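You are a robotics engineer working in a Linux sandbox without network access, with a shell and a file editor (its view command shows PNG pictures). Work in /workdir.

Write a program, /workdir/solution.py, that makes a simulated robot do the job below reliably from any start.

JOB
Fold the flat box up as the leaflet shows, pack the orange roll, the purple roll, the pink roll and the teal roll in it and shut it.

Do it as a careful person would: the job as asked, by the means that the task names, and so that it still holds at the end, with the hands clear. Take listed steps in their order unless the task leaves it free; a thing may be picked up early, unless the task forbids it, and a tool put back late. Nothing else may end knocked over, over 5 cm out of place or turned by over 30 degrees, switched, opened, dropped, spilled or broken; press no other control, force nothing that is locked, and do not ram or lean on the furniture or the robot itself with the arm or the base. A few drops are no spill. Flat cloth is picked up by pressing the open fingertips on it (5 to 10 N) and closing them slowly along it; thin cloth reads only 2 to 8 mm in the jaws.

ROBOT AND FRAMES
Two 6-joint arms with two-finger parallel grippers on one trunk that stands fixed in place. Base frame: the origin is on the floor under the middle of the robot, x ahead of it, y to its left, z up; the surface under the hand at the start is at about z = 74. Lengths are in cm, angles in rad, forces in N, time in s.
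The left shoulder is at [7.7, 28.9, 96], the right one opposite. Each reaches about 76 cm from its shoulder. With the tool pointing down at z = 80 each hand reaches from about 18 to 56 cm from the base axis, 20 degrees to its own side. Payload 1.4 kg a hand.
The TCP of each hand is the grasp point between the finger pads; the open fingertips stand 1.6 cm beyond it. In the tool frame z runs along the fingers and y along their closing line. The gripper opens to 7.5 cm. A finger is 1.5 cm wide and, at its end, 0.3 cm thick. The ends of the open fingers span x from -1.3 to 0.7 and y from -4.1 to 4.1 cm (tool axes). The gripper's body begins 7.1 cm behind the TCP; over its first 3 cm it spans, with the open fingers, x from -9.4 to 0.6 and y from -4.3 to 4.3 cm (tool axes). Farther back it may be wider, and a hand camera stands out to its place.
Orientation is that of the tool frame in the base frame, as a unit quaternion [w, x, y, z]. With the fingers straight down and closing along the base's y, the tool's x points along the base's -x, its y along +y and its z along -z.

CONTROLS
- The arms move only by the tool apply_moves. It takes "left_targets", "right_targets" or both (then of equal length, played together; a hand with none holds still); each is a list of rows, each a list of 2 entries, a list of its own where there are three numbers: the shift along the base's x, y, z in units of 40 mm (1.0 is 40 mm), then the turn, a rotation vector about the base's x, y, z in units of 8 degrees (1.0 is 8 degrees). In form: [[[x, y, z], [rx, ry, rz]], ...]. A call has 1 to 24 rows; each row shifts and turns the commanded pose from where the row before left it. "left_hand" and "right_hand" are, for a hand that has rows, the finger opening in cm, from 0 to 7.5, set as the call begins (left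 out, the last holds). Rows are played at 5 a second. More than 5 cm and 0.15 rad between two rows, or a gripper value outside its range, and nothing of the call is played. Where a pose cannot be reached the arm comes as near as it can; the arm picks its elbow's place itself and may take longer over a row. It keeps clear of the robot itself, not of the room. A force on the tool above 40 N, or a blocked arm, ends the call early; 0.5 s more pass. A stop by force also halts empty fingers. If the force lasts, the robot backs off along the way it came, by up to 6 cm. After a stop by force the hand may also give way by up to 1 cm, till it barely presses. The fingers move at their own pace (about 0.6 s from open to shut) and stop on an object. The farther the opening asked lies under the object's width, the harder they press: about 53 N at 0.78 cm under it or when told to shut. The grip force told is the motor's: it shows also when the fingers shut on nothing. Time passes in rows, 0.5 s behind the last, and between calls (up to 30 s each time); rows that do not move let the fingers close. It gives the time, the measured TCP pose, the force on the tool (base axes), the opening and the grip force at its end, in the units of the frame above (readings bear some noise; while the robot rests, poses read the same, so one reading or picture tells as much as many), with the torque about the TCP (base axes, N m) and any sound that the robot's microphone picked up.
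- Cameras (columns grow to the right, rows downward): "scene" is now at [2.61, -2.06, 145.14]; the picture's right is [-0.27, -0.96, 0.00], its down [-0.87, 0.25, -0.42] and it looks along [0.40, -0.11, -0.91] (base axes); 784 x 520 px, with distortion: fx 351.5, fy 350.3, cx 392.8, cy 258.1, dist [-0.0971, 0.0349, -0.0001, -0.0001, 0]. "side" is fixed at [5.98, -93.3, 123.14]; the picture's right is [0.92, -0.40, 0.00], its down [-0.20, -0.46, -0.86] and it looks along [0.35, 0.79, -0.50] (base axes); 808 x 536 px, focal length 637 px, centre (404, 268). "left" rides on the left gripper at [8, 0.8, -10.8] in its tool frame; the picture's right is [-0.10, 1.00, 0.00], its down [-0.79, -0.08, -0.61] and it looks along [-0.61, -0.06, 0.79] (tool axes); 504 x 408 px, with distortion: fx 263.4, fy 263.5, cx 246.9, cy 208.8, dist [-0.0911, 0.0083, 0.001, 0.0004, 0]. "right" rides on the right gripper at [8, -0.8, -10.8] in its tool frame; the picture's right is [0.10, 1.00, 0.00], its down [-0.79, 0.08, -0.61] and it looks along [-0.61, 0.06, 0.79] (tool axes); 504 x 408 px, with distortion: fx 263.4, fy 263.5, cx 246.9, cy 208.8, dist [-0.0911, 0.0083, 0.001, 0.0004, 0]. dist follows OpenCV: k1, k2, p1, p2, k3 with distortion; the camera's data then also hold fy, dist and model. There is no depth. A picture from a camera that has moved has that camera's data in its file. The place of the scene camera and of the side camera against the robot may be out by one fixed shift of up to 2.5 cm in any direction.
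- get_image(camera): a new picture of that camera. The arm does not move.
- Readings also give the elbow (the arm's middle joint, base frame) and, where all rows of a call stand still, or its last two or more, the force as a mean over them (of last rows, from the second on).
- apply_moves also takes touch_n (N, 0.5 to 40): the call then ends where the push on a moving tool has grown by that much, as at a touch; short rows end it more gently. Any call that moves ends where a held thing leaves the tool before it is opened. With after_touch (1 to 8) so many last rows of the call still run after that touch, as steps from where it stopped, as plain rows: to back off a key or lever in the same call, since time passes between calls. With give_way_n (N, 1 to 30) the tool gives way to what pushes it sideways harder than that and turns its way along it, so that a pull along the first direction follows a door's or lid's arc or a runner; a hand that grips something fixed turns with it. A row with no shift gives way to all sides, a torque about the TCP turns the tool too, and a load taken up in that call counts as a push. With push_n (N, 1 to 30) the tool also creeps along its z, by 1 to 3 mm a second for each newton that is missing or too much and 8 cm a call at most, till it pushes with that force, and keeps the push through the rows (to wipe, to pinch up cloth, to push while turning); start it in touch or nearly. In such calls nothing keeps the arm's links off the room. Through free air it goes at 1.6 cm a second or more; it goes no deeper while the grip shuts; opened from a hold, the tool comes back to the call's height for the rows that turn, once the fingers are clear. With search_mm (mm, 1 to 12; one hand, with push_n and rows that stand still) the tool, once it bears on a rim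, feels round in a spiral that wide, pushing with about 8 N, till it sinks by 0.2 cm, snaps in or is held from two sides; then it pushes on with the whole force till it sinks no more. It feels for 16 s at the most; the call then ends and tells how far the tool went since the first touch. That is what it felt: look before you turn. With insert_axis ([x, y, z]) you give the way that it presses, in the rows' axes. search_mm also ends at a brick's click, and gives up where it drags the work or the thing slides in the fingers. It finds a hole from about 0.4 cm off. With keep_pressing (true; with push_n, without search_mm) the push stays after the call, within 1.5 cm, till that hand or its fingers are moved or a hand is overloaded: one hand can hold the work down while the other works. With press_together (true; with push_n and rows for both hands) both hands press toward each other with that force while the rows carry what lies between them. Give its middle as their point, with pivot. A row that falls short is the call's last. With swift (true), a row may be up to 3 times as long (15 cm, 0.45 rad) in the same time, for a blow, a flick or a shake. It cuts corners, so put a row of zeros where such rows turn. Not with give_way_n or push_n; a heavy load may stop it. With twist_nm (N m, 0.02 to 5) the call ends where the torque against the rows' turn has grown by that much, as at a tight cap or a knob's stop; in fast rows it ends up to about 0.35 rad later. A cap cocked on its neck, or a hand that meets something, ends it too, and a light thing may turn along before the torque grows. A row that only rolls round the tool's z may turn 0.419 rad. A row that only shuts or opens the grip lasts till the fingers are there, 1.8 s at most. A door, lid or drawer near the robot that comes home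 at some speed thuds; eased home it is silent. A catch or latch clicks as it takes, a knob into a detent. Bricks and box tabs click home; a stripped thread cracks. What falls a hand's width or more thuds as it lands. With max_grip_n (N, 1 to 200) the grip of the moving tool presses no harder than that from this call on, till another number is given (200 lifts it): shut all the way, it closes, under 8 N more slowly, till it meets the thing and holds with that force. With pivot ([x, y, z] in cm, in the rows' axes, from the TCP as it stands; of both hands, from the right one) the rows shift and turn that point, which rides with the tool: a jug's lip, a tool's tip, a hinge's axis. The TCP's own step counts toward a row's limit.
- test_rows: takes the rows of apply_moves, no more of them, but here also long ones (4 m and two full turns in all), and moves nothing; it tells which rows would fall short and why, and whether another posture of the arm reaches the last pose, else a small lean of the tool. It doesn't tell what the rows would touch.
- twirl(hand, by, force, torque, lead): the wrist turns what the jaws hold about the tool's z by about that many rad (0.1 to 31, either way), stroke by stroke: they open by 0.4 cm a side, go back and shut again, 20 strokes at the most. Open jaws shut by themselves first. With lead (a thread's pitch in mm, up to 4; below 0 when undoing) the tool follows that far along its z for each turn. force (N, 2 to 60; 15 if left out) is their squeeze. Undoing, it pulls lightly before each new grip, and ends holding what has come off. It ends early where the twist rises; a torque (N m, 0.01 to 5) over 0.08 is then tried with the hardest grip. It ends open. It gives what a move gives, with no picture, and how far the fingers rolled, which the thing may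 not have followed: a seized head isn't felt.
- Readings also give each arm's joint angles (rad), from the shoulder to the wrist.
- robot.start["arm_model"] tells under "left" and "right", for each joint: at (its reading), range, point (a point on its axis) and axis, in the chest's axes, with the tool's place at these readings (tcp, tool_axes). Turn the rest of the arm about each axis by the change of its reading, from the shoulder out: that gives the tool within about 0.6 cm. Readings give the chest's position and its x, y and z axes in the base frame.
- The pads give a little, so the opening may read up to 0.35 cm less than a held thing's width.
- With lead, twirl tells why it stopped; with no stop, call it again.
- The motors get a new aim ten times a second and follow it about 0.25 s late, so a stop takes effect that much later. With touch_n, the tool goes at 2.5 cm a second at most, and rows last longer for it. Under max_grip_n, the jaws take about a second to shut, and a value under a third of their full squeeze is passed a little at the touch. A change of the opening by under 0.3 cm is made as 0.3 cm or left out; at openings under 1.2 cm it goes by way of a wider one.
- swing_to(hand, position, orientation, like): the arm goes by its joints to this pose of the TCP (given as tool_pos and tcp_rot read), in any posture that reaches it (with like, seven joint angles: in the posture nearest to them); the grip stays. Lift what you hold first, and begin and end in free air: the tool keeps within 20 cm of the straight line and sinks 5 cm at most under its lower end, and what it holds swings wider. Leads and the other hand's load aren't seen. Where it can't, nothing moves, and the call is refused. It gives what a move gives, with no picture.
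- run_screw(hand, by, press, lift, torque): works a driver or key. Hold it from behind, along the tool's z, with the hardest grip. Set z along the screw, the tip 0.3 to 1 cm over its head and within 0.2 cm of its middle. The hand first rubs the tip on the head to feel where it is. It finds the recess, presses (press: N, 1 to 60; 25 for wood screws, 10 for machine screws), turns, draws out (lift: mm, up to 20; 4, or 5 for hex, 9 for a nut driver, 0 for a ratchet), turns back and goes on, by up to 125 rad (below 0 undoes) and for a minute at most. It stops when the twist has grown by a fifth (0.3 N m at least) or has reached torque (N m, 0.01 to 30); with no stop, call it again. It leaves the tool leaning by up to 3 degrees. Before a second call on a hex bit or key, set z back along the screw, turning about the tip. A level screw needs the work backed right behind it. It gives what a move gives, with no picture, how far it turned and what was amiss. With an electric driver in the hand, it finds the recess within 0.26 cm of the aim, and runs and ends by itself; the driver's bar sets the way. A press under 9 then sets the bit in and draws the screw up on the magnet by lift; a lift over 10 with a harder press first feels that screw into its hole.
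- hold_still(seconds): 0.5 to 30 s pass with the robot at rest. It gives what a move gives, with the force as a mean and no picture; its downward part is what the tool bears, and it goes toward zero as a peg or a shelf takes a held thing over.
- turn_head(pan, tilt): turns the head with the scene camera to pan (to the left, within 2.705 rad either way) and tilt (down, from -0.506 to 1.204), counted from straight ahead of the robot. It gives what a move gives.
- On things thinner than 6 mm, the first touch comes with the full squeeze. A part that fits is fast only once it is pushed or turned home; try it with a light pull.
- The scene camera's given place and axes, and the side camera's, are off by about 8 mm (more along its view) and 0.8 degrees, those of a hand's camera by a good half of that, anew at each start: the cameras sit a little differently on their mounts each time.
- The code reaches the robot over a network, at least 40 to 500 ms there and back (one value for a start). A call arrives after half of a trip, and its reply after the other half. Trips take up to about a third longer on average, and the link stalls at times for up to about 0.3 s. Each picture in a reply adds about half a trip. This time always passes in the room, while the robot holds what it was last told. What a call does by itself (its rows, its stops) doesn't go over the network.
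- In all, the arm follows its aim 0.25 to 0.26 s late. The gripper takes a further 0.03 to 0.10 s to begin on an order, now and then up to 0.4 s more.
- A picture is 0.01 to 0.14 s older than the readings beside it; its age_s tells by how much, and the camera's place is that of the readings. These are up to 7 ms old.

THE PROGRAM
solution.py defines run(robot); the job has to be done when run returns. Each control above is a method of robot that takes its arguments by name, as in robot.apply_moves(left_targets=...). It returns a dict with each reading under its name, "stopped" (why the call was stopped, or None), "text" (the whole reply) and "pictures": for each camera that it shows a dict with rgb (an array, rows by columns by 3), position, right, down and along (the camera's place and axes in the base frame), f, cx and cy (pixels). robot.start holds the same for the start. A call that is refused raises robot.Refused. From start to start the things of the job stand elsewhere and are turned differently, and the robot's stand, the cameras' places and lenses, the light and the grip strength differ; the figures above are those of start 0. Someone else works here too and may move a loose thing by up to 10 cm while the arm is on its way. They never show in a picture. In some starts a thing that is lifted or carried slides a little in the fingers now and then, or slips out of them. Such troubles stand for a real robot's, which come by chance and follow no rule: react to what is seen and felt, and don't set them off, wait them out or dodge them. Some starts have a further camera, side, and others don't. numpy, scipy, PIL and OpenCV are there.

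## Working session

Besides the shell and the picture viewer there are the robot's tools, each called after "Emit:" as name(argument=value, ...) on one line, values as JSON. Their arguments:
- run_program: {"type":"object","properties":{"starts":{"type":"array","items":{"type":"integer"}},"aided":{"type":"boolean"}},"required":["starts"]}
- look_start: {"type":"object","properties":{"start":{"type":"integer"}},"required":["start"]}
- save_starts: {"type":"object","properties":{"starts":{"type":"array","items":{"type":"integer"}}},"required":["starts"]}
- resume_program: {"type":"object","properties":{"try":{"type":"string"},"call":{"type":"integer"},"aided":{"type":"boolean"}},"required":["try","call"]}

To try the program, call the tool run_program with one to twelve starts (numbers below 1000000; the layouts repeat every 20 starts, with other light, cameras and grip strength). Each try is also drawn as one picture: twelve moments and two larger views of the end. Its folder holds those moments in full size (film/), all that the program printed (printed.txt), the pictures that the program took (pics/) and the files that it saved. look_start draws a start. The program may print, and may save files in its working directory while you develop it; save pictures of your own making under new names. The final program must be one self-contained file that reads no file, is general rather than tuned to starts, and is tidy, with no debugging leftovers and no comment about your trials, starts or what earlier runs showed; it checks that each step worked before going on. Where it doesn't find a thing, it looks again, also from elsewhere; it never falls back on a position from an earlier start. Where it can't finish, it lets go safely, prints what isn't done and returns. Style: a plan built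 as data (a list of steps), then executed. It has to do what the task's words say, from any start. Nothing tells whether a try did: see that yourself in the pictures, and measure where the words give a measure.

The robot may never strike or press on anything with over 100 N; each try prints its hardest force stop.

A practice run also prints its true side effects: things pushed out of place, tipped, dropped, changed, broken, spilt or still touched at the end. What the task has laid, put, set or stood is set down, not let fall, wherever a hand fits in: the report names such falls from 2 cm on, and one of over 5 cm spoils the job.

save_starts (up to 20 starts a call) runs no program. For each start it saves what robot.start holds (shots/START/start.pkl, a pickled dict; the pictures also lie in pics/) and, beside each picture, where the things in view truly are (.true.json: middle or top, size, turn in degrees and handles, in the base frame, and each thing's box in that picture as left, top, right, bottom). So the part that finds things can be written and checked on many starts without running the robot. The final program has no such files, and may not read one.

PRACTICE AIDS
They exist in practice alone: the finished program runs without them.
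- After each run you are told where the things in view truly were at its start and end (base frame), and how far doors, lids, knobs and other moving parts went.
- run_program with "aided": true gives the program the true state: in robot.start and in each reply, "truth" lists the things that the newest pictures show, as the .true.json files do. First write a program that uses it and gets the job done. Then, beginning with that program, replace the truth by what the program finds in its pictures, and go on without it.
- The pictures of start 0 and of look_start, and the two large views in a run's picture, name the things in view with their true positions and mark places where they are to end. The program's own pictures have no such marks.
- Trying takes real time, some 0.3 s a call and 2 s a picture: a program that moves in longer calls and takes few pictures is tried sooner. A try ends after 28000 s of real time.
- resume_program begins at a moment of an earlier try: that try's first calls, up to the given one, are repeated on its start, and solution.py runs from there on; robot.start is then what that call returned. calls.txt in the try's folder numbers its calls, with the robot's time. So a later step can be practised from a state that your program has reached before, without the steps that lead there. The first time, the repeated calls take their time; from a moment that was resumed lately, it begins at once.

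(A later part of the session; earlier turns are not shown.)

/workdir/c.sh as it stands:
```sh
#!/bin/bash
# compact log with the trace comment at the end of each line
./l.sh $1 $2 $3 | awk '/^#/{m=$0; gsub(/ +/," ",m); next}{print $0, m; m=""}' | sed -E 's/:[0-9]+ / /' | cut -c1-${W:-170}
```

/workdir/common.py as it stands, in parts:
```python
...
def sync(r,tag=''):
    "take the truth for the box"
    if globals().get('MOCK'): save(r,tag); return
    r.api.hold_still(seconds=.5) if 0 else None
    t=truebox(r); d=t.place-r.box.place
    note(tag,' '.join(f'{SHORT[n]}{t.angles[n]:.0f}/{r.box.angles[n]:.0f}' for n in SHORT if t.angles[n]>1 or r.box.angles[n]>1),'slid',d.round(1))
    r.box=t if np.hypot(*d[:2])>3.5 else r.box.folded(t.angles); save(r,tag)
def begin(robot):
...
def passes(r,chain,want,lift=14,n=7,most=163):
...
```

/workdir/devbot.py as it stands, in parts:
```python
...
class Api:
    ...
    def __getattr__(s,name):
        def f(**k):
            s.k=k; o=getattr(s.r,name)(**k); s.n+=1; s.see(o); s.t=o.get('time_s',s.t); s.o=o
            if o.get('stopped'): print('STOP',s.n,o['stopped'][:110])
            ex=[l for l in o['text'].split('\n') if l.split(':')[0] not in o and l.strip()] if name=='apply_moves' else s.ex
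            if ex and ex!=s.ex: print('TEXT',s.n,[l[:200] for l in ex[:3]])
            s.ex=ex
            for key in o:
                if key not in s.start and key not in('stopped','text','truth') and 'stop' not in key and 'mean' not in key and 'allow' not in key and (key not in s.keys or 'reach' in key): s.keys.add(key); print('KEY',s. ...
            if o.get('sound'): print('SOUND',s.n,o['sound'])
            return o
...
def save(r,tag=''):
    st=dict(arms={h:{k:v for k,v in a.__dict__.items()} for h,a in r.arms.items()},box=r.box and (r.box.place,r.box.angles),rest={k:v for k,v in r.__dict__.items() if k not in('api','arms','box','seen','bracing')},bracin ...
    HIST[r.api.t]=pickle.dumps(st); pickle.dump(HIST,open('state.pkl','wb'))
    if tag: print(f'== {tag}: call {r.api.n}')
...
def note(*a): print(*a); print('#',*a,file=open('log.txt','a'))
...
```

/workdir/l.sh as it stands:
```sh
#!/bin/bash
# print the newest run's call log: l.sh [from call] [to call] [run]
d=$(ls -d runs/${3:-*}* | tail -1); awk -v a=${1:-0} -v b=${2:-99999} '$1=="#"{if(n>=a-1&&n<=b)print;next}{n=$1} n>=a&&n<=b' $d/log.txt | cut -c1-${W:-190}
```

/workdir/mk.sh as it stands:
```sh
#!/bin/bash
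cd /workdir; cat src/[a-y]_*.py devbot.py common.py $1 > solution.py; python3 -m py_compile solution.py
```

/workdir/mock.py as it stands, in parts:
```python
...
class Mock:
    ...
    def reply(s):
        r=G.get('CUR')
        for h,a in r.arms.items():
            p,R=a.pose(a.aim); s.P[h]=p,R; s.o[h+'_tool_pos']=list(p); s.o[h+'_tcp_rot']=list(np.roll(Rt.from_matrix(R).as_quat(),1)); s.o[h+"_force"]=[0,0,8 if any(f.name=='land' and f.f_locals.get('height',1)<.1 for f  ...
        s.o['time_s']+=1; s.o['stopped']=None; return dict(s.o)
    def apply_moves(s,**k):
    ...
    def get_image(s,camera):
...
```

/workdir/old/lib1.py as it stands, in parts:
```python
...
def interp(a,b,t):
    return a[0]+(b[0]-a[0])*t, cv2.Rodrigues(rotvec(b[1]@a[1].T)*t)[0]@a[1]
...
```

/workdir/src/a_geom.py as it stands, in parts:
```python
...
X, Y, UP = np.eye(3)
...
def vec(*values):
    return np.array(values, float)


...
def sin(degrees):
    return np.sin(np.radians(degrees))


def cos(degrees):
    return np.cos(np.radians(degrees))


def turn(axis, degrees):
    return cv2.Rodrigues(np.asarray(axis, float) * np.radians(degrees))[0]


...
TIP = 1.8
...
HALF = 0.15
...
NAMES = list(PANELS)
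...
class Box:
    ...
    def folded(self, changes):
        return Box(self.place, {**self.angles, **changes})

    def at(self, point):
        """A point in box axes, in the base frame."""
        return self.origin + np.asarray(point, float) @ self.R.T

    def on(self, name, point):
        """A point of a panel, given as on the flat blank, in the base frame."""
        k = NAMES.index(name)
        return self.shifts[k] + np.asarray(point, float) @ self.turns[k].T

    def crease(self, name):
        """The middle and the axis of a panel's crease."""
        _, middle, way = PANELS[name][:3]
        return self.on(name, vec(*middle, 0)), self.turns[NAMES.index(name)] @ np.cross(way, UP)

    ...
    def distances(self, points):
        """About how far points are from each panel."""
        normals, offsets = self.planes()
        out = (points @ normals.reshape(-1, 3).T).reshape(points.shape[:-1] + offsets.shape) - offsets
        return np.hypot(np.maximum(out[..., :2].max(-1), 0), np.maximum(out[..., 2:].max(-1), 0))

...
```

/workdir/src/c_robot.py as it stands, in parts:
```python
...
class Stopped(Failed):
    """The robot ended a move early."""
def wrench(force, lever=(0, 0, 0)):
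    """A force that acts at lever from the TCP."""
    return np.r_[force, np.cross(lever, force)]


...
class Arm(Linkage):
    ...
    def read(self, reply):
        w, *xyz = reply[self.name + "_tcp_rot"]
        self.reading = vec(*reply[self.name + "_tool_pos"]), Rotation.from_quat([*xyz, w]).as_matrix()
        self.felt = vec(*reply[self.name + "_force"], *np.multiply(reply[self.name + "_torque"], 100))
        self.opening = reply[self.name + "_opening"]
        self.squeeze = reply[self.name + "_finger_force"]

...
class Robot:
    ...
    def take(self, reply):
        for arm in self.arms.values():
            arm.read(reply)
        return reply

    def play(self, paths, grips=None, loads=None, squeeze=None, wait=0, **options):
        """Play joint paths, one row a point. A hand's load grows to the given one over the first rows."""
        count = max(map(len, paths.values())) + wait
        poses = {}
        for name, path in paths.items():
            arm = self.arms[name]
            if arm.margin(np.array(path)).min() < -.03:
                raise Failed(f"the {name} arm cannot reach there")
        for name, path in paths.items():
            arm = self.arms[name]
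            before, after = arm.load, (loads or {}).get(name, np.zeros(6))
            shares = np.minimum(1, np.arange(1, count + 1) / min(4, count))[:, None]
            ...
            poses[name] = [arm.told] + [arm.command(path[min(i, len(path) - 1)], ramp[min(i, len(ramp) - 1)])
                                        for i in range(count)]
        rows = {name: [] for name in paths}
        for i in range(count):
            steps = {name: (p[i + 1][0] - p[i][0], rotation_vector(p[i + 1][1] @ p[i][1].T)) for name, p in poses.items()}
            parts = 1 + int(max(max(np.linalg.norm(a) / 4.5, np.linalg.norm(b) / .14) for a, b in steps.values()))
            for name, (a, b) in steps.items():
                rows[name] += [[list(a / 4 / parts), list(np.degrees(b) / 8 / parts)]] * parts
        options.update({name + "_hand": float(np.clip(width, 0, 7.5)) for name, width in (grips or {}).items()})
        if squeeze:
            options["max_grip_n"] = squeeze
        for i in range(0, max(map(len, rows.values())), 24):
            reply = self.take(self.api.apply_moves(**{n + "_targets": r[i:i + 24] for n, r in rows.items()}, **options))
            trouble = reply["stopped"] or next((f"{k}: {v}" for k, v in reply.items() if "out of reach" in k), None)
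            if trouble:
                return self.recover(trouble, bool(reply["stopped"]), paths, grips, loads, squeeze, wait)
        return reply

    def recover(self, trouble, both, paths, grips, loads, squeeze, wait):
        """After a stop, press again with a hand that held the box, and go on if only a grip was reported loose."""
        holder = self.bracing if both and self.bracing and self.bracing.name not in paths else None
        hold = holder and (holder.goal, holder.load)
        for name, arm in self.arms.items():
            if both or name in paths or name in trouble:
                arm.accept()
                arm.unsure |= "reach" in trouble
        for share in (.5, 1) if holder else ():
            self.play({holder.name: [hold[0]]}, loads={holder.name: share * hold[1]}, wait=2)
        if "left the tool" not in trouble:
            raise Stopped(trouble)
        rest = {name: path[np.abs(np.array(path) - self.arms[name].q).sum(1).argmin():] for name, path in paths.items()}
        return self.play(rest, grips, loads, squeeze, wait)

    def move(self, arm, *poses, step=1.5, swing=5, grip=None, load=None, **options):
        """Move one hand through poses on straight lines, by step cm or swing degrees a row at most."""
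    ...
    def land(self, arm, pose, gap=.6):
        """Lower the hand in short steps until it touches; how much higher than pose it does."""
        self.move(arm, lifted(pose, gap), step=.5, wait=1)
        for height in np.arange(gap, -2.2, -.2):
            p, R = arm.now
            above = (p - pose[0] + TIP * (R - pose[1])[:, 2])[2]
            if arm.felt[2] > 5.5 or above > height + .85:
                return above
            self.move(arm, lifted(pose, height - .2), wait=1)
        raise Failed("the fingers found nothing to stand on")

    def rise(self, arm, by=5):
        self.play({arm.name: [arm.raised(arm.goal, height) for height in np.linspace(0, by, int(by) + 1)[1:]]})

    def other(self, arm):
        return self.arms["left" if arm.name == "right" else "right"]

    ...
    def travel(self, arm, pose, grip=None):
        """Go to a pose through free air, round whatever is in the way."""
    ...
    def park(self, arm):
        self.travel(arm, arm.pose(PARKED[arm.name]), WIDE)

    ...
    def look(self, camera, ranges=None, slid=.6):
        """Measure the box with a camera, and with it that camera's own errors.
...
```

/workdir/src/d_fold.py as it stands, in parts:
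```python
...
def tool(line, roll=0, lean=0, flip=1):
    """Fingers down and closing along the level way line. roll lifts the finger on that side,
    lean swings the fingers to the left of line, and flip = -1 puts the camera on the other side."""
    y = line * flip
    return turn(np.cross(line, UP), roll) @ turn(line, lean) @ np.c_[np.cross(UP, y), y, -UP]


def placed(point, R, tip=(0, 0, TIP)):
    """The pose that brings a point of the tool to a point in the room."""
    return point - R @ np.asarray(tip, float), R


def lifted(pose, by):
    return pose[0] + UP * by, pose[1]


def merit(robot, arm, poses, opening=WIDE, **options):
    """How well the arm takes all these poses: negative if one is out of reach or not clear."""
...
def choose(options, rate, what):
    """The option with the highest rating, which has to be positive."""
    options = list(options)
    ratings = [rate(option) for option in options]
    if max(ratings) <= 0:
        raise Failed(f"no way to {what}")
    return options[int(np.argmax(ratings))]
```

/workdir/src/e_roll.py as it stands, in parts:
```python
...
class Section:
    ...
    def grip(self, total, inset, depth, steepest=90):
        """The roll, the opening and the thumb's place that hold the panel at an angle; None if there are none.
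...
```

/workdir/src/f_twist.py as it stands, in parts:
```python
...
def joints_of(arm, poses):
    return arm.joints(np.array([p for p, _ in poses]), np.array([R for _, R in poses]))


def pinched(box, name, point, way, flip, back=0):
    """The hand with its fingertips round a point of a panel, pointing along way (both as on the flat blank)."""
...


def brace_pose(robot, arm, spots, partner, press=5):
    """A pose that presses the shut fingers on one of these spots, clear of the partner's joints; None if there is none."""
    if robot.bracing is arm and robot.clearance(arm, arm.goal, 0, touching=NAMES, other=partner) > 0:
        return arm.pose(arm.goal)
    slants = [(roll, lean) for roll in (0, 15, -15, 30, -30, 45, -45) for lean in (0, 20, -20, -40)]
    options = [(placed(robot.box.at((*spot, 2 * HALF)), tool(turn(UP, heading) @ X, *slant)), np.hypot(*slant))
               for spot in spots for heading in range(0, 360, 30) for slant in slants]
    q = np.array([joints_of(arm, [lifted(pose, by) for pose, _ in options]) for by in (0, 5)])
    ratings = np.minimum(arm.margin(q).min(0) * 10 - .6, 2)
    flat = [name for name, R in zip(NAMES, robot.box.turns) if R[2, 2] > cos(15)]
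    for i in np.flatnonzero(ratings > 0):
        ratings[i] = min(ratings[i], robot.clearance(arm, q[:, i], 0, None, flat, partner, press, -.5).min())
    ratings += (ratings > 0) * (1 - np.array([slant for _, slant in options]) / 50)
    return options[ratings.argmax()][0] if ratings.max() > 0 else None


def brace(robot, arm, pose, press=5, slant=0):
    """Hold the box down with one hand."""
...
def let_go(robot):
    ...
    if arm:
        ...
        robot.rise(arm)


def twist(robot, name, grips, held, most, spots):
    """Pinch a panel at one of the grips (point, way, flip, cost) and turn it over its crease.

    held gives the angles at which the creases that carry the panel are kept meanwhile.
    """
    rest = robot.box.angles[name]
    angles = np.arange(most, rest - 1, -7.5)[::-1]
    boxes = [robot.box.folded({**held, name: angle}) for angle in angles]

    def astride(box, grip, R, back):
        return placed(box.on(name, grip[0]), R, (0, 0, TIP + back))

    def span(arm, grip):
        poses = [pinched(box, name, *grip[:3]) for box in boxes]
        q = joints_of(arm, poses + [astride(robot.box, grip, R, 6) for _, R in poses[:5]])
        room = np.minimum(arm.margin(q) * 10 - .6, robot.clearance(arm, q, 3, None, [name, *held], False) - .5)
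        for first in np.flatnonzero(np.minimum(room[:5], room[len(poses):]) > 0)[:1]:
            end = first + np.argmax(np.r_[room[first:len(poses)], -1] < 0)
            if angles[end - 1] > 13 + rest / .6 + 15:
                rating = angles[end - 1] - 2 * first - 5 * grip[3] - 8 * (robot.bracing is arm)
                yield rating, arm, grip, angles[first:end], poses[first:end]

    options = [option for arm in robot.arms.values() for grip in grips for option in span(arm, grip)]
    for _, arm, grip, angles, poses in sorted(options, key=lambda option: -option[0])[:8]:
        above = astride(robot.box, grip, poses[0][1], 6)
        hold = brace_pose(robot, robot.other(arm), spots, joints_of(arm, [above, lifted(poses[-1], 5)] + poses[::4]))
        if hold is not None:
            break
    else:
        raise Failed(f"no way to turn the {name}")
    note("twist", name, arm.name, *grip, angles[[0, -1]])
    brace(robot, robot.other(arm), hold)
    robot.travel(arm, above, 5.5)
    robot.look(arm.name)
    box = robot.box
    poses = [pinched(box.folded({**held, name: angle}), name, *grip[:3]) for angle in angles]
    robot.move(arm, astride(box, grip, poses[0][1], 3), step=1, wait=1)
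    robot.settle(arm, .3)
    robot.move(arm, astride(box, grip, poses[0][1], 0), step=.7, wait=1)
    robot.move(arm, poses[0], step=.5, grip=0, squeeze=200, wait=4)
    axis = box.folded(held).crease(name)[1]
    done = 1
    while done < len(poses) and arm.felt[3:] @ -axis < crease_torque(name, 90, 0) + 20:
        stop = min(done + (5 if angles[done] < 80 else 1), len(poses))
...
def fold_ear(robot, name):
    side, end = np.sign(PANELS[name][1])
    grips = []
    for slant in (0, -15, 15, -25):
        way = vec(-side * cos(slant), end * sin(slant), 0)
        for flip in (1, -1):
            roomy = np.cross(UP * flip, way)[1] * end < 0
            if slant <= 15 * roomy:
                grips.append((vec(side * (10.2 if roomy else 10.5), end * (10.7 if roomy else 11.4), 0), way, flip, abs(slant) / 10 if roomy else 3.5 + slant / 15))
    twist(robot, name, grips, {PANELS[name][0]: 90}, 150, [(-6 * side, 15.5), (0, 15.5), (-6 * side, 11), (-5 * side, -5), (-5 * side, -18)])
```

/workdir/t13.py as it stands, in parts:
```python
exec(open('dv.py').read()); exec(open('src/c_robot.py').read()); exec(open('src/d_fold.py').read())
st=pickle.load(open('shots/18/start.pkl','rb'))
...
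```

```bash
cd /workdir && ./c.sh 556 630 | grep -v "^[0-9]* \(land\|settle\)" | cut -c1-160; ./c.sh 612 630 | grep "land\|settle"
```

```text
556 travel R24 e-3.1,14.4,1.0 r2,-1,82 F-2,1,1 T7,-1,2 o7.4g0 d15/1.45/1.00 | fs89 ns89 ffe90 nfe90 fbe79 nbe80 fw89 wt91 iw88 B38.3,-18.4,-7.0 
557 travel R22 e-0.9,-0.2,-0.4 r-1,2,0 F-4,2,0 T-4,-5,4 o7.4g0 |  
559 plant_thumb R7 e-0.4,-0.2,-0.2 r-1,1,0 F1,0,1 T1,2,0 o7.4g0 |  
574 plant_thumb R4 e0.3,0.0,0.0 r0,-1,-1 F4,-1,-1 T2,0,-2 o6.3g0 |  B38.2,-18.3,-8.0 
575 plant_thumb R4 e0.3,-0.2,0.1 r0,-1,0 F1,0,10 T-9,-30,-1 o6.3g0 |  
576 plant_thumb R4 e0.7,-0.2,0.4 r0,-2,0 F-1,0,21 T-22,-66,-15 o6.3g0 |  
577 fold R4 e0.7,-0.1,0.3 r0,-2,0 F2,0,18 T-9,13,-15 o5.8g8 |  
578 fold R2 e0.6,-0.2,0.3 r-1,-1,0 F5,0,19 T-4,74,-1 o5.8g6 | fwg9 # total -0 roll -3 opening 6.56 wider -0.47 inset 3.45
579 fold R2 e0.4,-0.1,0.2 r-1,-1,0 F4,0,19 T-2,74,-2 o5.6g11 d6/0.15/0.07 | fwg19 # total 10 roll 2 opening 6.07 wider 0.02 inset 2.98
580 fold R2 e-0.3,-0.2,-0.1 r0,0,0 F3,-1,18 T-5,24,-3 o3.2g0 d7/0.19/0.07 | fwg6 # total 20 roll 7 opening 6.00 wider -0.15 inset 2.98
581 lift_thumb R3 e0.5,0.1,-0.2 r1,-1,0 F-2,0,12 T-2,27,10 o7.4g0 |  # total 30 roll 12 opening 5.73 wider -2.24 inset 2.84
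582 lift_thumb R4 e-0.1,0.2,-0.3 r1,0,0 F-2,0,0 T-2,-4,2 o7.4g0 |  
583 rise R5 e0.4,0.1,0.5 r1,-1,-1 F1,1,-2 T1,-4,2 o7.4g0 |  
584 travel R8 e-0.4,-0.1,-0.1 r0,1,0 F-4,1,0 T1,-4,5 o7.4g0 |  # thumb ['far wing'] right 0 0 1 38.0 rest 6 inset 3.5 depth 0.1
586 plant_thumb R7 e-0.4,-0.1,-0.2 r0,1,0 F0,-1,1 T6,5,2 o7.4g0 |  
600 plant_thumb R4 e0.3,0.1,0.0 r0,0,0 F4,-1,-1 T-2,0,4 o6.5g0 |  
601 plant_thumb R4 e0.4,-0.1,0.1 r0,-1,0 F1,-1,9 T-6,-30,-3 o6.5g0 |  
602 plant_thumb R4 e0.5,-0.1,0.4 r0,-1,-1 F0,-1,21 T-3,39,5 o6.5g0 |  
603 fold R4 e0.6,-0.1,0.5 r0,-2,0 F4,-1,21 T-6,62,-2 o6.4g13 |  
604 fold R2 e0.4,-0.2,0.3 r-1,-1,-1 F3,0,22 T-5,79,-8 o6.4g12 | fwg14 # total 5 roll -1 opening 6.60 wider 0.05 inset 3.50
605 fold R1 e0.5,-0.2,0.3 r-1,-1,-1 F4,0,21 T-4,84,-8 o6.3g7 d6/0.15/0.08 | fwg23 # total 15 roll 3 opening 6.60 wider 0.01 inset 3.55
606 fold R1 e0.6,-0.2,0.3 r-1,-2,-1 F4,1,20 T-6,58,-7 o5.8g12 d7/0.21/0.07 | fwg31 # total 25 roll 8 opening 6.49 wider 0.04 inset 3.55
607 fold R2 e0.3,-0.2,0.2 r-1,-1,-1 F4,2,19 T-6,23,-11 o4.1g0 d8/0.26/0.10 | fwg16 B38.1,-18.3,-9.0 # total 35 roll 12 opening 6.34 wider -0.25 inset 3.55
608 lift_thumb R3 e0.7,0.0,0.0 r0,-1,0 F-1,0,12 T-4,29,9 o7.4g0 |  # total 45 roll 17 opening 5.89 wider -1.56 inset 3.30
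609 lift_thumb R4 e0.8,0.0,-0.1 r0,-1,0 F0,-1,1 T-1,1,9 o7.4g0 |  
610 rise R5 e0.4,0.2,0.4 r0,-1,0 F-1,0,-2 T-2,-7,1 o7.4g0 |  
611 travel R18 e-0.3,0.1,-0.1 r0,1,0 F-5,2,0 T-4,0,-3 o5.9g0 |  # curl ['far wing'] right 1.5 10 1 (np.float64(-10.0), np.float64(60.0)) 0.9
613 take_edge R5 e-0.3,0.1,-0.2 r0,1,0 F0,0,1 T0,3,4 o3.8g0 |  
626 take_edge R6 e0.5,-0.1,-0.4 r0,-1,-1 F-1,0,0 T6,11,-1 o1.4g10 | fwg29 B38.2,-18.4,-8.0 
627 take_edge R4 e1.0,-0.1,-0.7 r0,-1,-1 F0,1,3 T-3,14,6 o0.7g21 | fwg50 
614 settle R2 e0.0,-0.2,-0.5 r0,0,-1 F4,-1,-1 T-4,3,8 o3.8g0 |  
615 settle R2 e-0.2,-0.1,-0.5 r0,0,-1 F5,-2,-1 T-3,-2,0 o3.8g0 |  
616 settle R2 e0.2,0.0,0.1 r0,0,0 F1,0,-2 T-5,-5,6 o3.8g0 |  
617 land R4 e0.1,-0.1,0.4 r0,0,0 F0,0,1 T3,2,2 o3.8g0 |  
618 land R2 e0.1,0.0,0.4 r0,0,0 F1,-1,1 T2,4,5 o3.8g0 |  
619 land R2 e0.1,-0.1,0.3 r0,0,0 F0,0,1 T1,2,3 o3.8g0 |  
620 land R2 e0.0,0.0,0.4 r0,0,0 F-1,0,3 T-2,4,1 o3.8g0 |  
621 land R2 e0.1,-0.1,0.4 r0,0,0 F-1,-1,2 T0,5,3 o3.8g0 |  
622 land R2 e0.1,-0.1,0.4 r0,0,0 F-1,0,2 T-3,5,3 o3.8g0 |  
623 land R2 e0.0,0.0,0.6 r0,0,0 F-1,1,4 T-9,-1,0 o3.8g0 |  
624 land R2 e0.1,-0.1,0.8 r0,0,0 F0,0,5 T-5,-5,4 o3.8g0 |  
625 land R2 e0.1,0.0,1.0 r0,0,0 F-1,0,5 T-10,-7,-1 o3.8g0 |  
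```

```bash
cd /workdir && python3 - <<'E'
def sub(f,a,b,n=1):
    s=open(f).read(); assert s.count(a)>=1,(f,a); open(f,'w').write(s.replace(a,b) if n==0 else s.replace(a,b,n))
c='src/c_robot.py'
sub(c,'squeeze=None, wait=0, **options):\n        """Play joint','squeeze=None, wait=0, again=2):\n        """Play joint')
sub(c,'''        options.update({name + "_hand": float(np.clip(width, 0, 7.5)) for name, width in (grips or {}).items()})''','''        options = {name + "_hand": float(np.clip(width, 0, 7.5)) for name, width in (grips or {}).items()}''')
sub(c,'''                return self.recover(trouble, bool(reply["stopped"]), paths, grips, loads, squeeze, wait)
        return reply

    def recover(self, trouble, both, paths, grips, loads, squeeze, wait):
        """After a stop, press again with a hand that held the box, and go on if only a grip was reported loose."""
''','''                break
        else:
            return reply
        jolt = "force on the tool" in trouble and all(np.linalg.norm(self.arms[name].felt[:3]) < 12 for name in paths)
        self.recover(trouble, bool(reply["stopped"]), paths)
        if not again or not (jolt or "left the tool" in trouble):
            raise Stopped(trouble)
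        rest = {name: path[np.abs(np.array(path) - self.arms[name].q).sum(1).argmin():] for name, path in paths.items()}
        return self.play(rest, grips, loads, squeeze, wait, again - 1)

    def recover(self, trouble, both, paths):
        """Take up the commands again after a stop, and with them the press of a hand that held the box."""
''')
sub(c,'''        if "left the tool" not in trouble:
            raise Stopped(trouble)
        rest = {name: path[np.abs(np.array(path) - self.arms[name].q).sum(1).argmin():] for name, path in paths.items()}
        return self.play(rest, grips, loads, squeeze, wait)
''','')
sub(c,'np.arange(gap, -2.2, -.2)','np.arange(gap, -2.5, -.3)'); sub(c,'lifted(pose, height - .2)','lifted(pose, height - .3)')
f='src/f_twist.py'
sub(f,'''def twist(robot, name, grips, held, most, spots):
    """Pinch a panel at one of the grips (point, way, flip, cost) and turn it over its crease.
''','''def twist(robot, name, grips, held, most, spots, press=5):
    """Pinch the card at one of the grips (panel, point, way, flip, cost) and turn it about the named crease.
''')
sub(f,'box.on(name, grip[0]), R','box.on(*grip[:2]), R')
sub(f,'pinched(box, name, *grip[:3])','pinched(box, *grip[:4])')
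sub(f,'[name, *held], False)','[grip[0], *held], False)')
sub(f,'5 * grip[3]','5 * grip[4]')
sub(f,'pinched(box.folded({**held, name: angle}), name, *grip[:3])','pinched(box.folded({**held, name: angle}), *grip[:4])')
sub(f,'+ poses[::4]))','+ poses[::4]), press)')
sub(f,'brace(robot, robot.other(arm), hold)','brace(robot, robot.other(arm), hold, press)')
sub(f,'grips.append((vec(side','grips.append((name, vec(side')
E
cat > src/h_lid.py <<'E'


# ---------------------------------------------------------------- the back wall and the lid

def raise_back(robot):
    """Stand the back wall up by one of the lid's wings."""
    grips = [(f"{name} wing", vec(side * 9.4, -along, 0), vec(-side * cos(slant), sin(slant), 0), flip, abs(slant - 40) / 15)
             for name, side in (("far", 1), ("near", -1)) for along in (25, 21) for slant in (55, 40, 25, 10) for flip in (1, -1)]
    twist(robot, "back wall", grips, {}, 95, [(x, y) for x in (0, -3, 3) for y in (4, 1)], 12)


def shut_lid(robot):
    """Push the lid up and over with the shut fingers, and press it home."""
    wall, lid = (robot.box.angles[name] for name in ("back wall", "lid"))
    stages = [(a, lid) for a in np.linspace(wall, 88, 6)] + [(88, a) for a in np.linspace(lid, 90, 13)[1:]]

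    def pose(box, stage, heading, roll, lean, gap=0):
        box, slope = box.folded({"back wall": stage[0], "lid": stage[1]}), sum(stage)
        R = turn(box.R[:, 0], np.interp(slope, (90, 170), (roll, roll / 2))) @ tool(turn(UP, heading) @ box.R[:, 1], 0, 0)
        R = turn(box.R[:, 1], lean) @ R
        corner = box.on("lid", (0, -28.85, -HALF - .5 - gap))
        down = R[:, 2] if slope < 90 + roll else box.turns[NAMES.index("lid")][:, 1]
        return placed(corner + 2 * down, R)

    def poses(box, style):
        first = pose(box, stages[0], *style, 2.5)
        return [(first[0] - 5 * first[1][:, 2], first[1]), first] + [pose(box, stage, *style) for stage in stages]

    arm = robot.arms["right"]
    styles = [(heading, roll, lean) for heading in (0, 180) for roll in (30, 20, 10) for lean in (0, -15, 15, -30, 30)]
    style = choose(styles, lambda s: min(1, merit(robot, arm, poses(robot.box, s), 0, other=False)) * (100 + s[1] - abs(s[2])), "shut the lid")
    note("shut", style)
    holder = robot.other(arm)
    early = poses(robot.box, style)[:-4]
    brace(robot, holder, brace_pose(robot, holder, [(x, 8.3, 4.2) for x in (0, -5, 5)], joints_of(arm, early[::2] + early[-1:]), 8), 8)
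    robot.travel(arm, early[0], 0)
    robot.look(arm.name)
    path = poses(robot.box, style)
    robot.move(arm, path[1], step=1, wait=1)
    for each in path[2:-4]:
        robot.move(arm, each, step=1, wait=1)
    let_go(robot)
    robot.park(holder)
    save(robot, "half")
    for each in path[-4:]:
        robot.move(arm, each, step=.6, wait=2)
    robot.api.get_image(camera="scene")
    for force in (4, 8, 12, 16):
        robot.move(arm, load=wrench(-UP * force, TIP * path[-1][1][:, 2]), wait=2)
    robot.move(arm, wait=4)
    robot.rise(arm, 14)
    robot.box = robot.box.folded({"back wall": 90, "lid": 90})
E
python3 - <<'E'
s=open('/workdir/src/f_twist.py').read()
s=s.replace("robot.box.at((*spot, 2 * HALF))","robot.box.at((*spot, 2 * HALF)[:3])")
s=s.replace("    flat = [name for name, R in zip(NAMES, robot.box.turns) if R[2, 2] > cos(15)]\n","    flat = [name for name, R in zip(NAMES, robot.box.turns) if R[2, 2] > cos(15)]\n    flat += [name for name, gap in zip(NAMES, robot.box.distances(options[0][0][0] + TIP * options[0][0][1][:, 2])) if gap < 1.5]\n")
s=s.replace("(0, 15, -15, 30, -30, 45, -45) for lean","(0, 15, -15, 30, -30, 45, -45) for lean")
open('/workdir/src/f_twist.py','w').write(s)
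s=open('/workdir/devbot.py').read()
s=s.replace("if o.get('sound'): print('SOUND',s.n,o['sound'])","if o.get('heard'): print('HEARD',s.n,o['heard'])").replace("key not in('stopped','text','truth')","key not in('stopped','text','truth','heard','taken')")
open('/workdir/devbot.py','w').write(s)
E
cat > e32.py <<'E'
RESUME="078"
def run(robot):
    r,R,L=begin(robot)
    try:
        for n in ('far wing','near wing','flap'): passes(r,[n],88 if n!='flap' else 94,most=168)
        raise_back(r); sync(r,'back')
        shut_lid(r); r.park(R); r.api.get_image(camera='scene'); sync(r,'shut')
    except Failed as e: print('FAILED',e)
E
./mk.sh e32.py && python3 mock.py 18 610 | grep -v '^== pass'
```

```text
curl ['far wing'] right 1.5 10 1 (np.float64(-10.0), np.float64(60.0)) 0.9
thumb ['far wing'] right 0 0 1 38.0 rest 82 inset 4.6 depth 1.9
thumb ['near wing'] right -3 0 -1 38.0 rest 0 inset 3.5 depth 0.0
curl ['near wing'] right 0 0 1 (np.float64(-5.0), np.float64(45.0)) 1.5
thumb ['near wing'] right 0 0 1 38.0 rest 73 inset 4.6 depth 1.9
thumb ['flap'] right 0 0 -1 38.0 rest -0 inset 3.5 depth 0.0
curl ['flap'] right 1.5 10 -1 (np.float64(-5.0), np.float64(65.0)) 1.6
thumb ['flap'] right 0 0 -1 38.0 rest 85 inset 4.6 depth 1.9
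thumb ['flap'] right 0 0 -1 38.0 rest 93 inset 4.6 depth 1.9
twist back wall right far wing [  9.4 -21.    0. ] [-0.57  0.82  0.  ] -1 1.0 [20.  87.5]
brace left [0.  4.  0.3] [ 0.5 -0.3 -0.8]
== back: call 813
shut (0, 20, 0)
FAILED no way to hold the box
```

```bash
cd /workdir && sed -i 's/\[:-4\]/[:-6]/; s/path\[2:-4\]/path[2:-6]/; s/path\[-4:\]/path[-6:]/' src/h_lid.py && ./mk.sh e32.py && python3 mock.py 18 610 | tail -5
```

```text
== back: call 813
shut (0, 20, 0)
brace left [0.  8.3 4.2] [ 0.3 -0.4 -0.9]
== half: call 843
== shut: call 859
```

Emit:
resume_program(try="078_start18", call=610, aided=true)

```text
start 18: the program ran to its end; ended at 1361 s after 270 calls; force stops 0; side effects: roll box is still touched; picture: runs/079_start18/film.png
truly, at the start (base frame, cm): flat box middle [39.5, -10.4, 74.1], turned 173.0 degrees; orange roll middle [35.6, 22.7, 75.5], turned -141.0 degrees; flat box inside top [39.4, -10.5, 74.3], turned 173.0 degrees; purple roll middle [35.4, 14.1, 75.5], turned -106.0 degrees; pink roll middle [44.2, 22.6, 75.5], turned -71.0 degrees; teal roll middle [44.0, 14.0, 75.5], turned -36.0 degrees; flat box right side middle [29.4, -9.2, 74.1], turned to 0.0 degrees (shut 90.0, open 0.0); flat box right front ear middle [30.7, 1.5, 74.1], turned to 0.0 degrees (shut 90.0, open 0.0); label roll tray middle [39.8, 18.4, 74.6], turned -91.0 degrees; flat box right back ear middle [28.2, -19.7, 74.1], turned to 0.0 degrees (shut 90.0, open 0.0); flat box front wall middle [40.7, 0.2, 74.1], turned to -0.0 degrees (shut 90.0, open 0.0); flat box wall top middle [40.9, 2.5, 74.1], turned to 0.0 degrees (shut 90.0, open 0.0); flat box back wall middle [38.2, -20.9, 74.1], turned to -0.0 degrees (shut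 90.0, open 0.0); flat box inner wall middle [41.2, 4.7, 74.1], turned to 0.0 degrees (shut 90.0, open 0.0); flat box right lid wing middle [27.9, -30.2, 74.1], turned to 0.0 degrees (shut 90.0, open 0.0); flat box left side middle [49.5, -11.5, 74.1], turned to 0.0 degrees (shut 90.0, open 0.0)
truly, at the end (base frame, cm): flat box middle [36.6, -18.1, 74.1], turned 173.0 degrees; orange roll middle [35.6, 22.7, 75.5], turned -141.0 degrees; flat box inside top [36.6, -18.3, 74.3], turned 173.0 degrees; purple roll middle [35.4, 14.1, 75.5], turned -106.0 degrees; pink roll middle [44.2, 22.6, 75.5], turned -71.0 degrees; teal roll middle [44.0, 14.0, 75.5], turned -36.0 degrees; flat box lid flap middle [33.1, -46.6, 75.7], turned to 96.3 degrees (shut 90.0, open 0.0); flat box inner wall middle [37.6, -10.2, 76.1], turned to 88.3 degrees (shut 90.0, open 0.0); flat box wall top middle [37.6, -9.8, 78.1], turned to 90.6 degrees (shut 90.0, open 0.0); flat box front wall middle [37.6, -9.5, 76.1], turned to 89.2 degrees (shut 90.0, open 0.0); flat box right side middle [28.5, -17.1, 76.1], turned to 89.0 degrees (shut 90.0, open 0.0); flat box right front ear middle [31.9, -9.1, 76.1], turned to 89.5 degrees (shut 90.0, open 0.0); flat box left side middle [44.7, -19.1, 76.1], turned to 89.0 degrees (shut 90.0, open 0.0); flat box lid middle [34.1, -38.7, 74.2], turned to -0.0 degrees (shut 90.0, open 0.0); flat box right back ear middle [29.6, -26.0, 76.1], turned to 79.6 degrees (shut 90.0, open 0.0); flat box left lid wing middle [41.7, -39.8, 75.6], turned to 92.1 degrees (shut 90.0, open 0.0)
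truly, parts that move: flat box right side turns from 90 (shut) to 0 (open) degrees: 0 at the start, 0 to 89 on the way, 89 at the end; flat box right front ear turns from 90 (shut) to 0 (open) degrees: 0 at the start, 0 to 89.5 on the way, 89.5 at the end; flat box right back ear turns from 90 (shut) to 0 (open) degrees: 0 at the start, 0 to 79.8 on the way, 79.6 at the end; flat box front wall turns from 90 (shut) to 0 (open) degrees: -0 at the start, -0 to 89.2 on the way, 89.2 at the end; flat box wall top turns from 90 (shut) to 0 (open) degrees: 0 at the start, 0 to 90.7 on the way, 90.6 at the end; flat box back wall turns from 90 (shut) to 0 (open) degrees: -0 at the start, -1 to 0.4 on the way, -0 at the end; flat box inner wall turns from 90 (shut) to 0 (open) degrees: 0 at the start, 0 to 88.3 on the way, 88.3 at the end; flat box right lid wing turns from 90 (shut) to 0 (open) degrees: 0 at the start, 0 to 172 on the way, 96.1 at the end
2 nwg0/1 slid [-0.5 -1.7 -2.6]
== pass: call 635
thumb ['far wing'] right 0 0 1 38.0 rest 77 inset 4.6 depth 1.9
pass fs89/89 ns89/89 ffe90/90 nfe90/90 fbe79/79 nbe80/80 fw89/89 wt91/91 iw88/88 fwg92/93 slid [-1.  -0.8 -2.2]
== pass: call 660
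thumb ['near wing'] right 3 0 1 38.0 rest 0 inset 3.5 depth 0.0
pass fs89/89 ns89/88 ffe90/90 nfe90/90 fbe79/80 nbe80/80 fw89/89 wt91/91 iw88/88 fwg92/92 nwg2/4 slid [-0.9 -1.  -2.2]
== pass: call 681
thumb ['near wing'] right 3 0 1 38.0 rest 2 inset 3.5 depth 0.0
pass fs89/89 ns89/86 ffe90/90 nfe90/90 fbe79/79 nbe80/80 fw89/89 wt91/91 iw88/88 fwg92/91 nwg28/32 slid [-0.1 -0.7 -0.4]
== pass: call 706
curl ['near wing'] right 0 10 1 (np.float64(-10.0), np.float64(45.0)) 1.5
pass fs89/89 ns89/89 ffe90/90 nfe90/90 fbe79/79 nbe80/80 fw89/89 wt91/91 iw88/88 fwg92/90 nwg68/73 slid [-1.3 -1.  -2.3]
== pass: call 728
thumb ['near wing'] right 0 0 1 38.0 rest 68 inset 4.6 depth 1.9
pass fs89/89 ns89/87 ffe90/90 nfe90/90 fbe79/79 nbe80/79 fw89/89 wt91/91 iw88/88 fwg92/90 nwg86/93 slid [-0.5 -0.9 -0.9]
== pass: call 753
thumb ['near wing'] right 0 0 1 38.0 rest 86 inset 4.6 depth 1.9
pass fs89/89 ns89/88 ffe90/90 nfe90/90 fbe79/79 nbe80/79 fw89/89 wt91/91 iw88/88 fwg92/91 nwg96/96 slid [-2.  -1.1 -2.6]
== pass: call 779
thumb ['flap'] right 0 0 -1 38.0 rest 0 inset 3.5 depth 0.0
pass fs89/90 ns89/89 ffe90/90 nfe90/90 fbe79/78 nbe80/80 fw89/89 wt91/91 iw88/88 fwg92/90 nwg96/102 flap19/23 slid [-0.8 -0.  -2. ]
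== pass: call 801
curl ['flap'] right 1.5 10 -1 (np.float64(-20.0), np.float64(65.0)) 1.1
pass fs89/91 ns89/89 ffe90/90 nfe90/90 fbe79/79 nbe80/80 fw89/89 wt91/91 iw88/88 fwg92/91 nwg96/96 flap82/85 slid [-0.4 -0.8 -2.7]
== pass: call 823
thumb ['flap'] right 0 0 -1 38.0 rest 82 inset 4.6 depth 1.9
pass fs89/91 ns89/89 ffe90/90 nfe90/90 fbe79/78 nbe80/80 fw89/89 wt91/91 iw88/88 fwg92/92 nwg96/96 flap93/93 slid [-0.4 -0.7 -2.5]
== pass: call 846
thumb ['flap'] right 0 0 -1 38.0 rest 93 inset 4.6 depth 1.9
pass fs89/91 ns89/89 ffe90/90 nfe90/90 fbe79/79 nbe80/80 fw89/89 wt91/91 iw88/88 fwg92/92 nwg96/95 flap96/96 slid [-0.8 -0.7 -2.7]
== pass: call 870
twist back wall right far wing [  9.4 -21.    0. ] [-0.57  0.82  0.  ] -1 1.0 [12.5 87.5]
brace left [0.  1.  0.3] [ 0.5 -0.4 -0.7]
STOP 880 stopped in row 3 (left hand): the arm was blocked (hand on something outside); the commanded pose is now the m
FAILED stopped in row 3 (left hand): the arm was blocked (hand on something outside); the commanded pose is now the measured one
```

```bash
cd /workdir && ./c.sh 870 885; ls runs/079_start18/film | tail -2
```

```text
870 rise R5 e0.2,-0.1,-0.1 r0,0,1 F-1,0,-1 T1,-6,-1 o7.4g0 |  B36.4,-17.9,-7.0 
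871 travel L24 e4.7,8.8,4.0 r1,3,10 F-3,4,0 T2,7,2 o0.0g41 d11/0.19/0.18 |  # brace left [0. 1. 0.3] [ 0.5 -0.4 -0.7]
872 travel L6 e-0.3,0.4,-0.4 r1,0,0 F-3,3,1 T0,10,-1 o0.0g41 |  
873 land L10 e-0.2,0.2,-0.1 r1,0,0 F0,0,2 T2,5,-2 o0.0g42 |  
874 land L2 e-0.2,0.1,0.1 r1,0,0 F0,0,1 T0,8,-3 o0.0g42 |  
875 land L2 e-0.1,0.1,0.3 r0,0,0 F0,-1,1 T1,6,-3 o0.0g41 |  
876 land L2 e0.0,-0.1,0.5 r0,-1,0 F-1,0,3 T3,7,-2 o0.0g41 |  
877 land L2 e0.1,-0.1,0.8 r0,-1,0 F-1,2,4 T4,7,2 o0.0g41 |  B36.6,-18.2,-7.0 
878 land L2 e0.2,-0.2,1.1 r0,-1,0 F-2,3,6 T4,6,-5 o0.0g41 |  
879 brace L3 e0.3,-0.7,0.4 r-1,-1,0 F2,-5,4 T-3,-7,2 o0.0g41 d6/0.20/0.14 |  
880 brace L3 e0.1,-0.1,0.1 r-1,-1,0 F-1,1,4 T-1,1,1 o0.0g41 d11/0.34/0.22 |  
10_1333s.png
11_1361s.png
```

View /workdir/runs/079_start18/film.png

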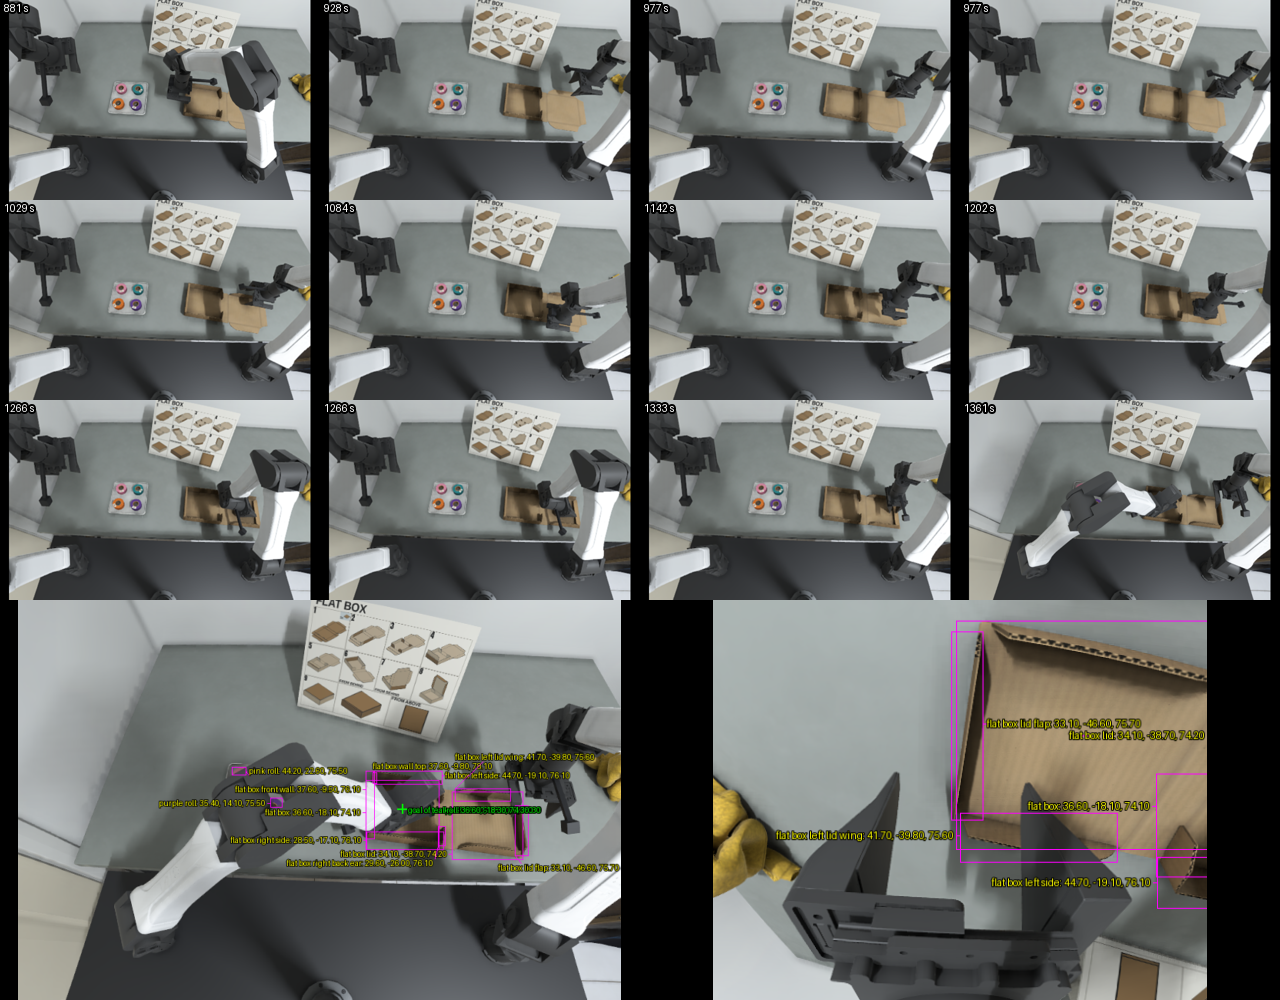

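```bash
cd /workdir && python3 - <<'E'
def sub(f,a,b,n=1):
    s=open(f).read(); assert s.count(a)>=1,(f,a); open(f,'w').write(s.replace(a,b) if n==0 else s.replace(a,b,n))
c='src/c_robot.py'
sub(c,'''        for i in range(0, max(map(len, rows.values())), 24):
            reply = self.take(self.api.apply_moves(**{n + "_targets": r[i:i + 24] for n, r in rows.items()}, **options))
''','''        beyond = max(np.linalg.norm(arm.told[0] - arm.pose(arm.aim)[0]) for arm in map(self.arms.get, paths))
        size = 24 if beyond < 7.5 else 2
        for i in range(0, max(map(len, rows.values())), size):
            reply = self.take(self.api.apply_moves(**{n + "_targets": r[i:i + size] for n, r in rows.items()}, **options))
            options = {}
''')
sub('src/h_lid.py','for y in (4, 1)], 12)','for y in (4, 1)], 8)')
E
sed -i 's/RESUME="078"/RESUME="079"/' e32.py; ./mk.sh e32.py && python3 mock.py 18 870 | tail -5
```

```text
== back: call 894
shut (0, 20, 0)
brace left [-0.   8.3  4.2] [-0.  -0.6 -0.8]
== half: call 926
== shut: call 942
```

Emit:
resume_program(try="079_start18", call=870, aided=true)

```text
start 18: the program ran to its end; ended at 1483 s after 73 calls; force stops 0; side effects: none; picture: runs/080_start18/film.png
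truly, at the start (base frame, cm): flat box middle [39.5, -10.4, 74.1], turned 173.0 degrees; orange roll middle [35.6, 22.7, 75.5], turned -141.0 degrees; flat box inside top [39.4, -10.5, 74.3], turned 173.0 degrees; purple roll middle [35.4, 14.1, 75.5], turned -106.0 degrees; pink roll middle [44.2, 22.6, 75.5], turned -71.0 degrees; teal roll middle [44.0, 14.0, 75.5], turned -36.0 degrees; flat box right side middle [29.4, -9.2, 74.1], turned to 0.0 degrees (shut 90.0, open 0.0); flat box right front ear middle [30.7, 1.5, 74.1], turned to 0.0 degrees (shut 90.0, open 0.0); label roll tray middle [39.8, 18.4, 74.6], turned -91.0 degrees; flat box right back ear middle [28.2, -19.7, 74.1], turned to 0.0 degrees (shut 90.0, open 0.0); flat box front wall middle [40.7, 0.2, 74.1], turned to -0.0 degrees (shut 90.0, open 0.0); flat box wall top middle [40.9, 2.5, 74.1], turned to 0.0 degrees (shut 90.0, open 0.0); flat box back wall middle [38.2, -20.9, 74.1], turned to -0.0 degrees (shut 90.0, open 0.0); flat box inner wall middle [41.2, 4.7, 74.1], turned to 0.0 degrees (shut 90.0, open 0.0); flat box right lid wing middle [27.9, -30.2, 74.1], turned to 0.0 degrees (shut 90.0, open 0.0); flat box left side middle [49.5, -11.5, 74.1], turned to 0.0 degrees (shut 90.0, open 0.0)
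truly, at the end (base frame, cm): flat box middle [37.1, -16.9, 74.1], turned 169.0 degrees; orange roll middle [35.6, 22.7, 75.5], turned -141.0 degrees; flat box inside top [37.1, -17.1, 74.3], turned 169.0 degrees; purple roll middle [35.4, 14.1, 75.5], turned -106.0 degrees; pink roll middle [44.2, 22.6, 75.5], turned -71.0 degrees; teal roll middle [44.0, 14.0, 75.5], turned -36.0 degrees; label roll tray middle [39.8, 18.4, 74.6], turned -91.0 degrees; flat box right lid wing middle [28.3, -22.8, 84.9], turned to 96.0 degrees (shut 90.0, open 0.0); flat box lid middle [35.4, -25.7, 85.1], turned to 53.9 degrees (shut 90.0, open 0.0); flat box lid flap middle [36.1, -22.3, 92.4], turned to 96.3 degrees (shut 90.0, open 0.0); flat box right back ear middle [29.6, -24.1, 76.1], turned to 85.9 degrees (shut 90.0, open 0.0); flat box left lid wing middle [43.3, -25.8, 84.9], turned to 87.2 degrees (shut 90.0, open 0.0); flat box back wall middle [35.2, -26.6, 75.7], turned to 51.2 degrees (shut 90.0, open 0.0); flat box left back ear middle [41.3, -26.4, 76.1], turned to 85.9 degrees (shut 90.0, open 0.0)
truly, parts that move: flat box right side turns from 90 (shut) to 0 (open) degrees: 0 at the start, 0 to 89.2 on the way, 89.2 at the end; flat box right front ear turns from 90 (shut) to 0 (open) degrees: 0 at the start, 0 to 89.5 on the way, 89.5 at the end; flat box right back ear turns from 90 (shut) to 0 (open) degrees: 0 at the start, 0 to 90 on the way, 85.9 at the end; flat box front wall turns from 90 (shut) to 0 (open) degrees: -0 at the start, -0 to 89.3 on the way, 89.2 at the end; flat box wall top turns from 90 (shut) to 0 (open) degrees: 0 at the start, 0 to 90.7 on the way, 90.6 at the end; flat box back wall turns from 90 (shut) to 0 (open) degrees: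 -0 at the start, -1 to 90.6 on the way, 51.2 at the end; flat box inner wall turns from 90 (shut) to 0 (open) degrees: 0 at the start, 0 to 88.3 on the way, 88.3 at the end; flat box right lid wing turns from 90 (shut) to 0 (open) degrees: 0 at the start, 0 to 172 on the way, 96 at the end
twist back wall right far wing [  9.4 -21.    0. ] [-0.57  0.82  0.  ] -1 1.0 [12.5 87.5]
brace left [0.  1.  0.3] [ 0.5 -0.4 -0.7]
back fs89/89 ns89/89 ffe90/90 nfe90/90 fbe80/79 nbe80/80 fw89/89 wt91/91 iw88/88 bw24/45 fwg86/88 nwg96/92 flap108/94 slid [-0.7 -0.3 -3.4]
== back: call 895
shut (0, 30, 0)
brace left [0.  8.3 4.2] [ 0.  -0.5 -0.9]
== half: call 927
shut fs89/86 ns89/85 ffe90/89 nfe90/90 fbe86/80 nbe86/80 fw89/91 wt91/91 iw88/88 bw51/90 lid54/90 fwg87/87 nwg96/99 flap96/107 slid [-0.   0.3 -5.2]
== shut: call 943
```

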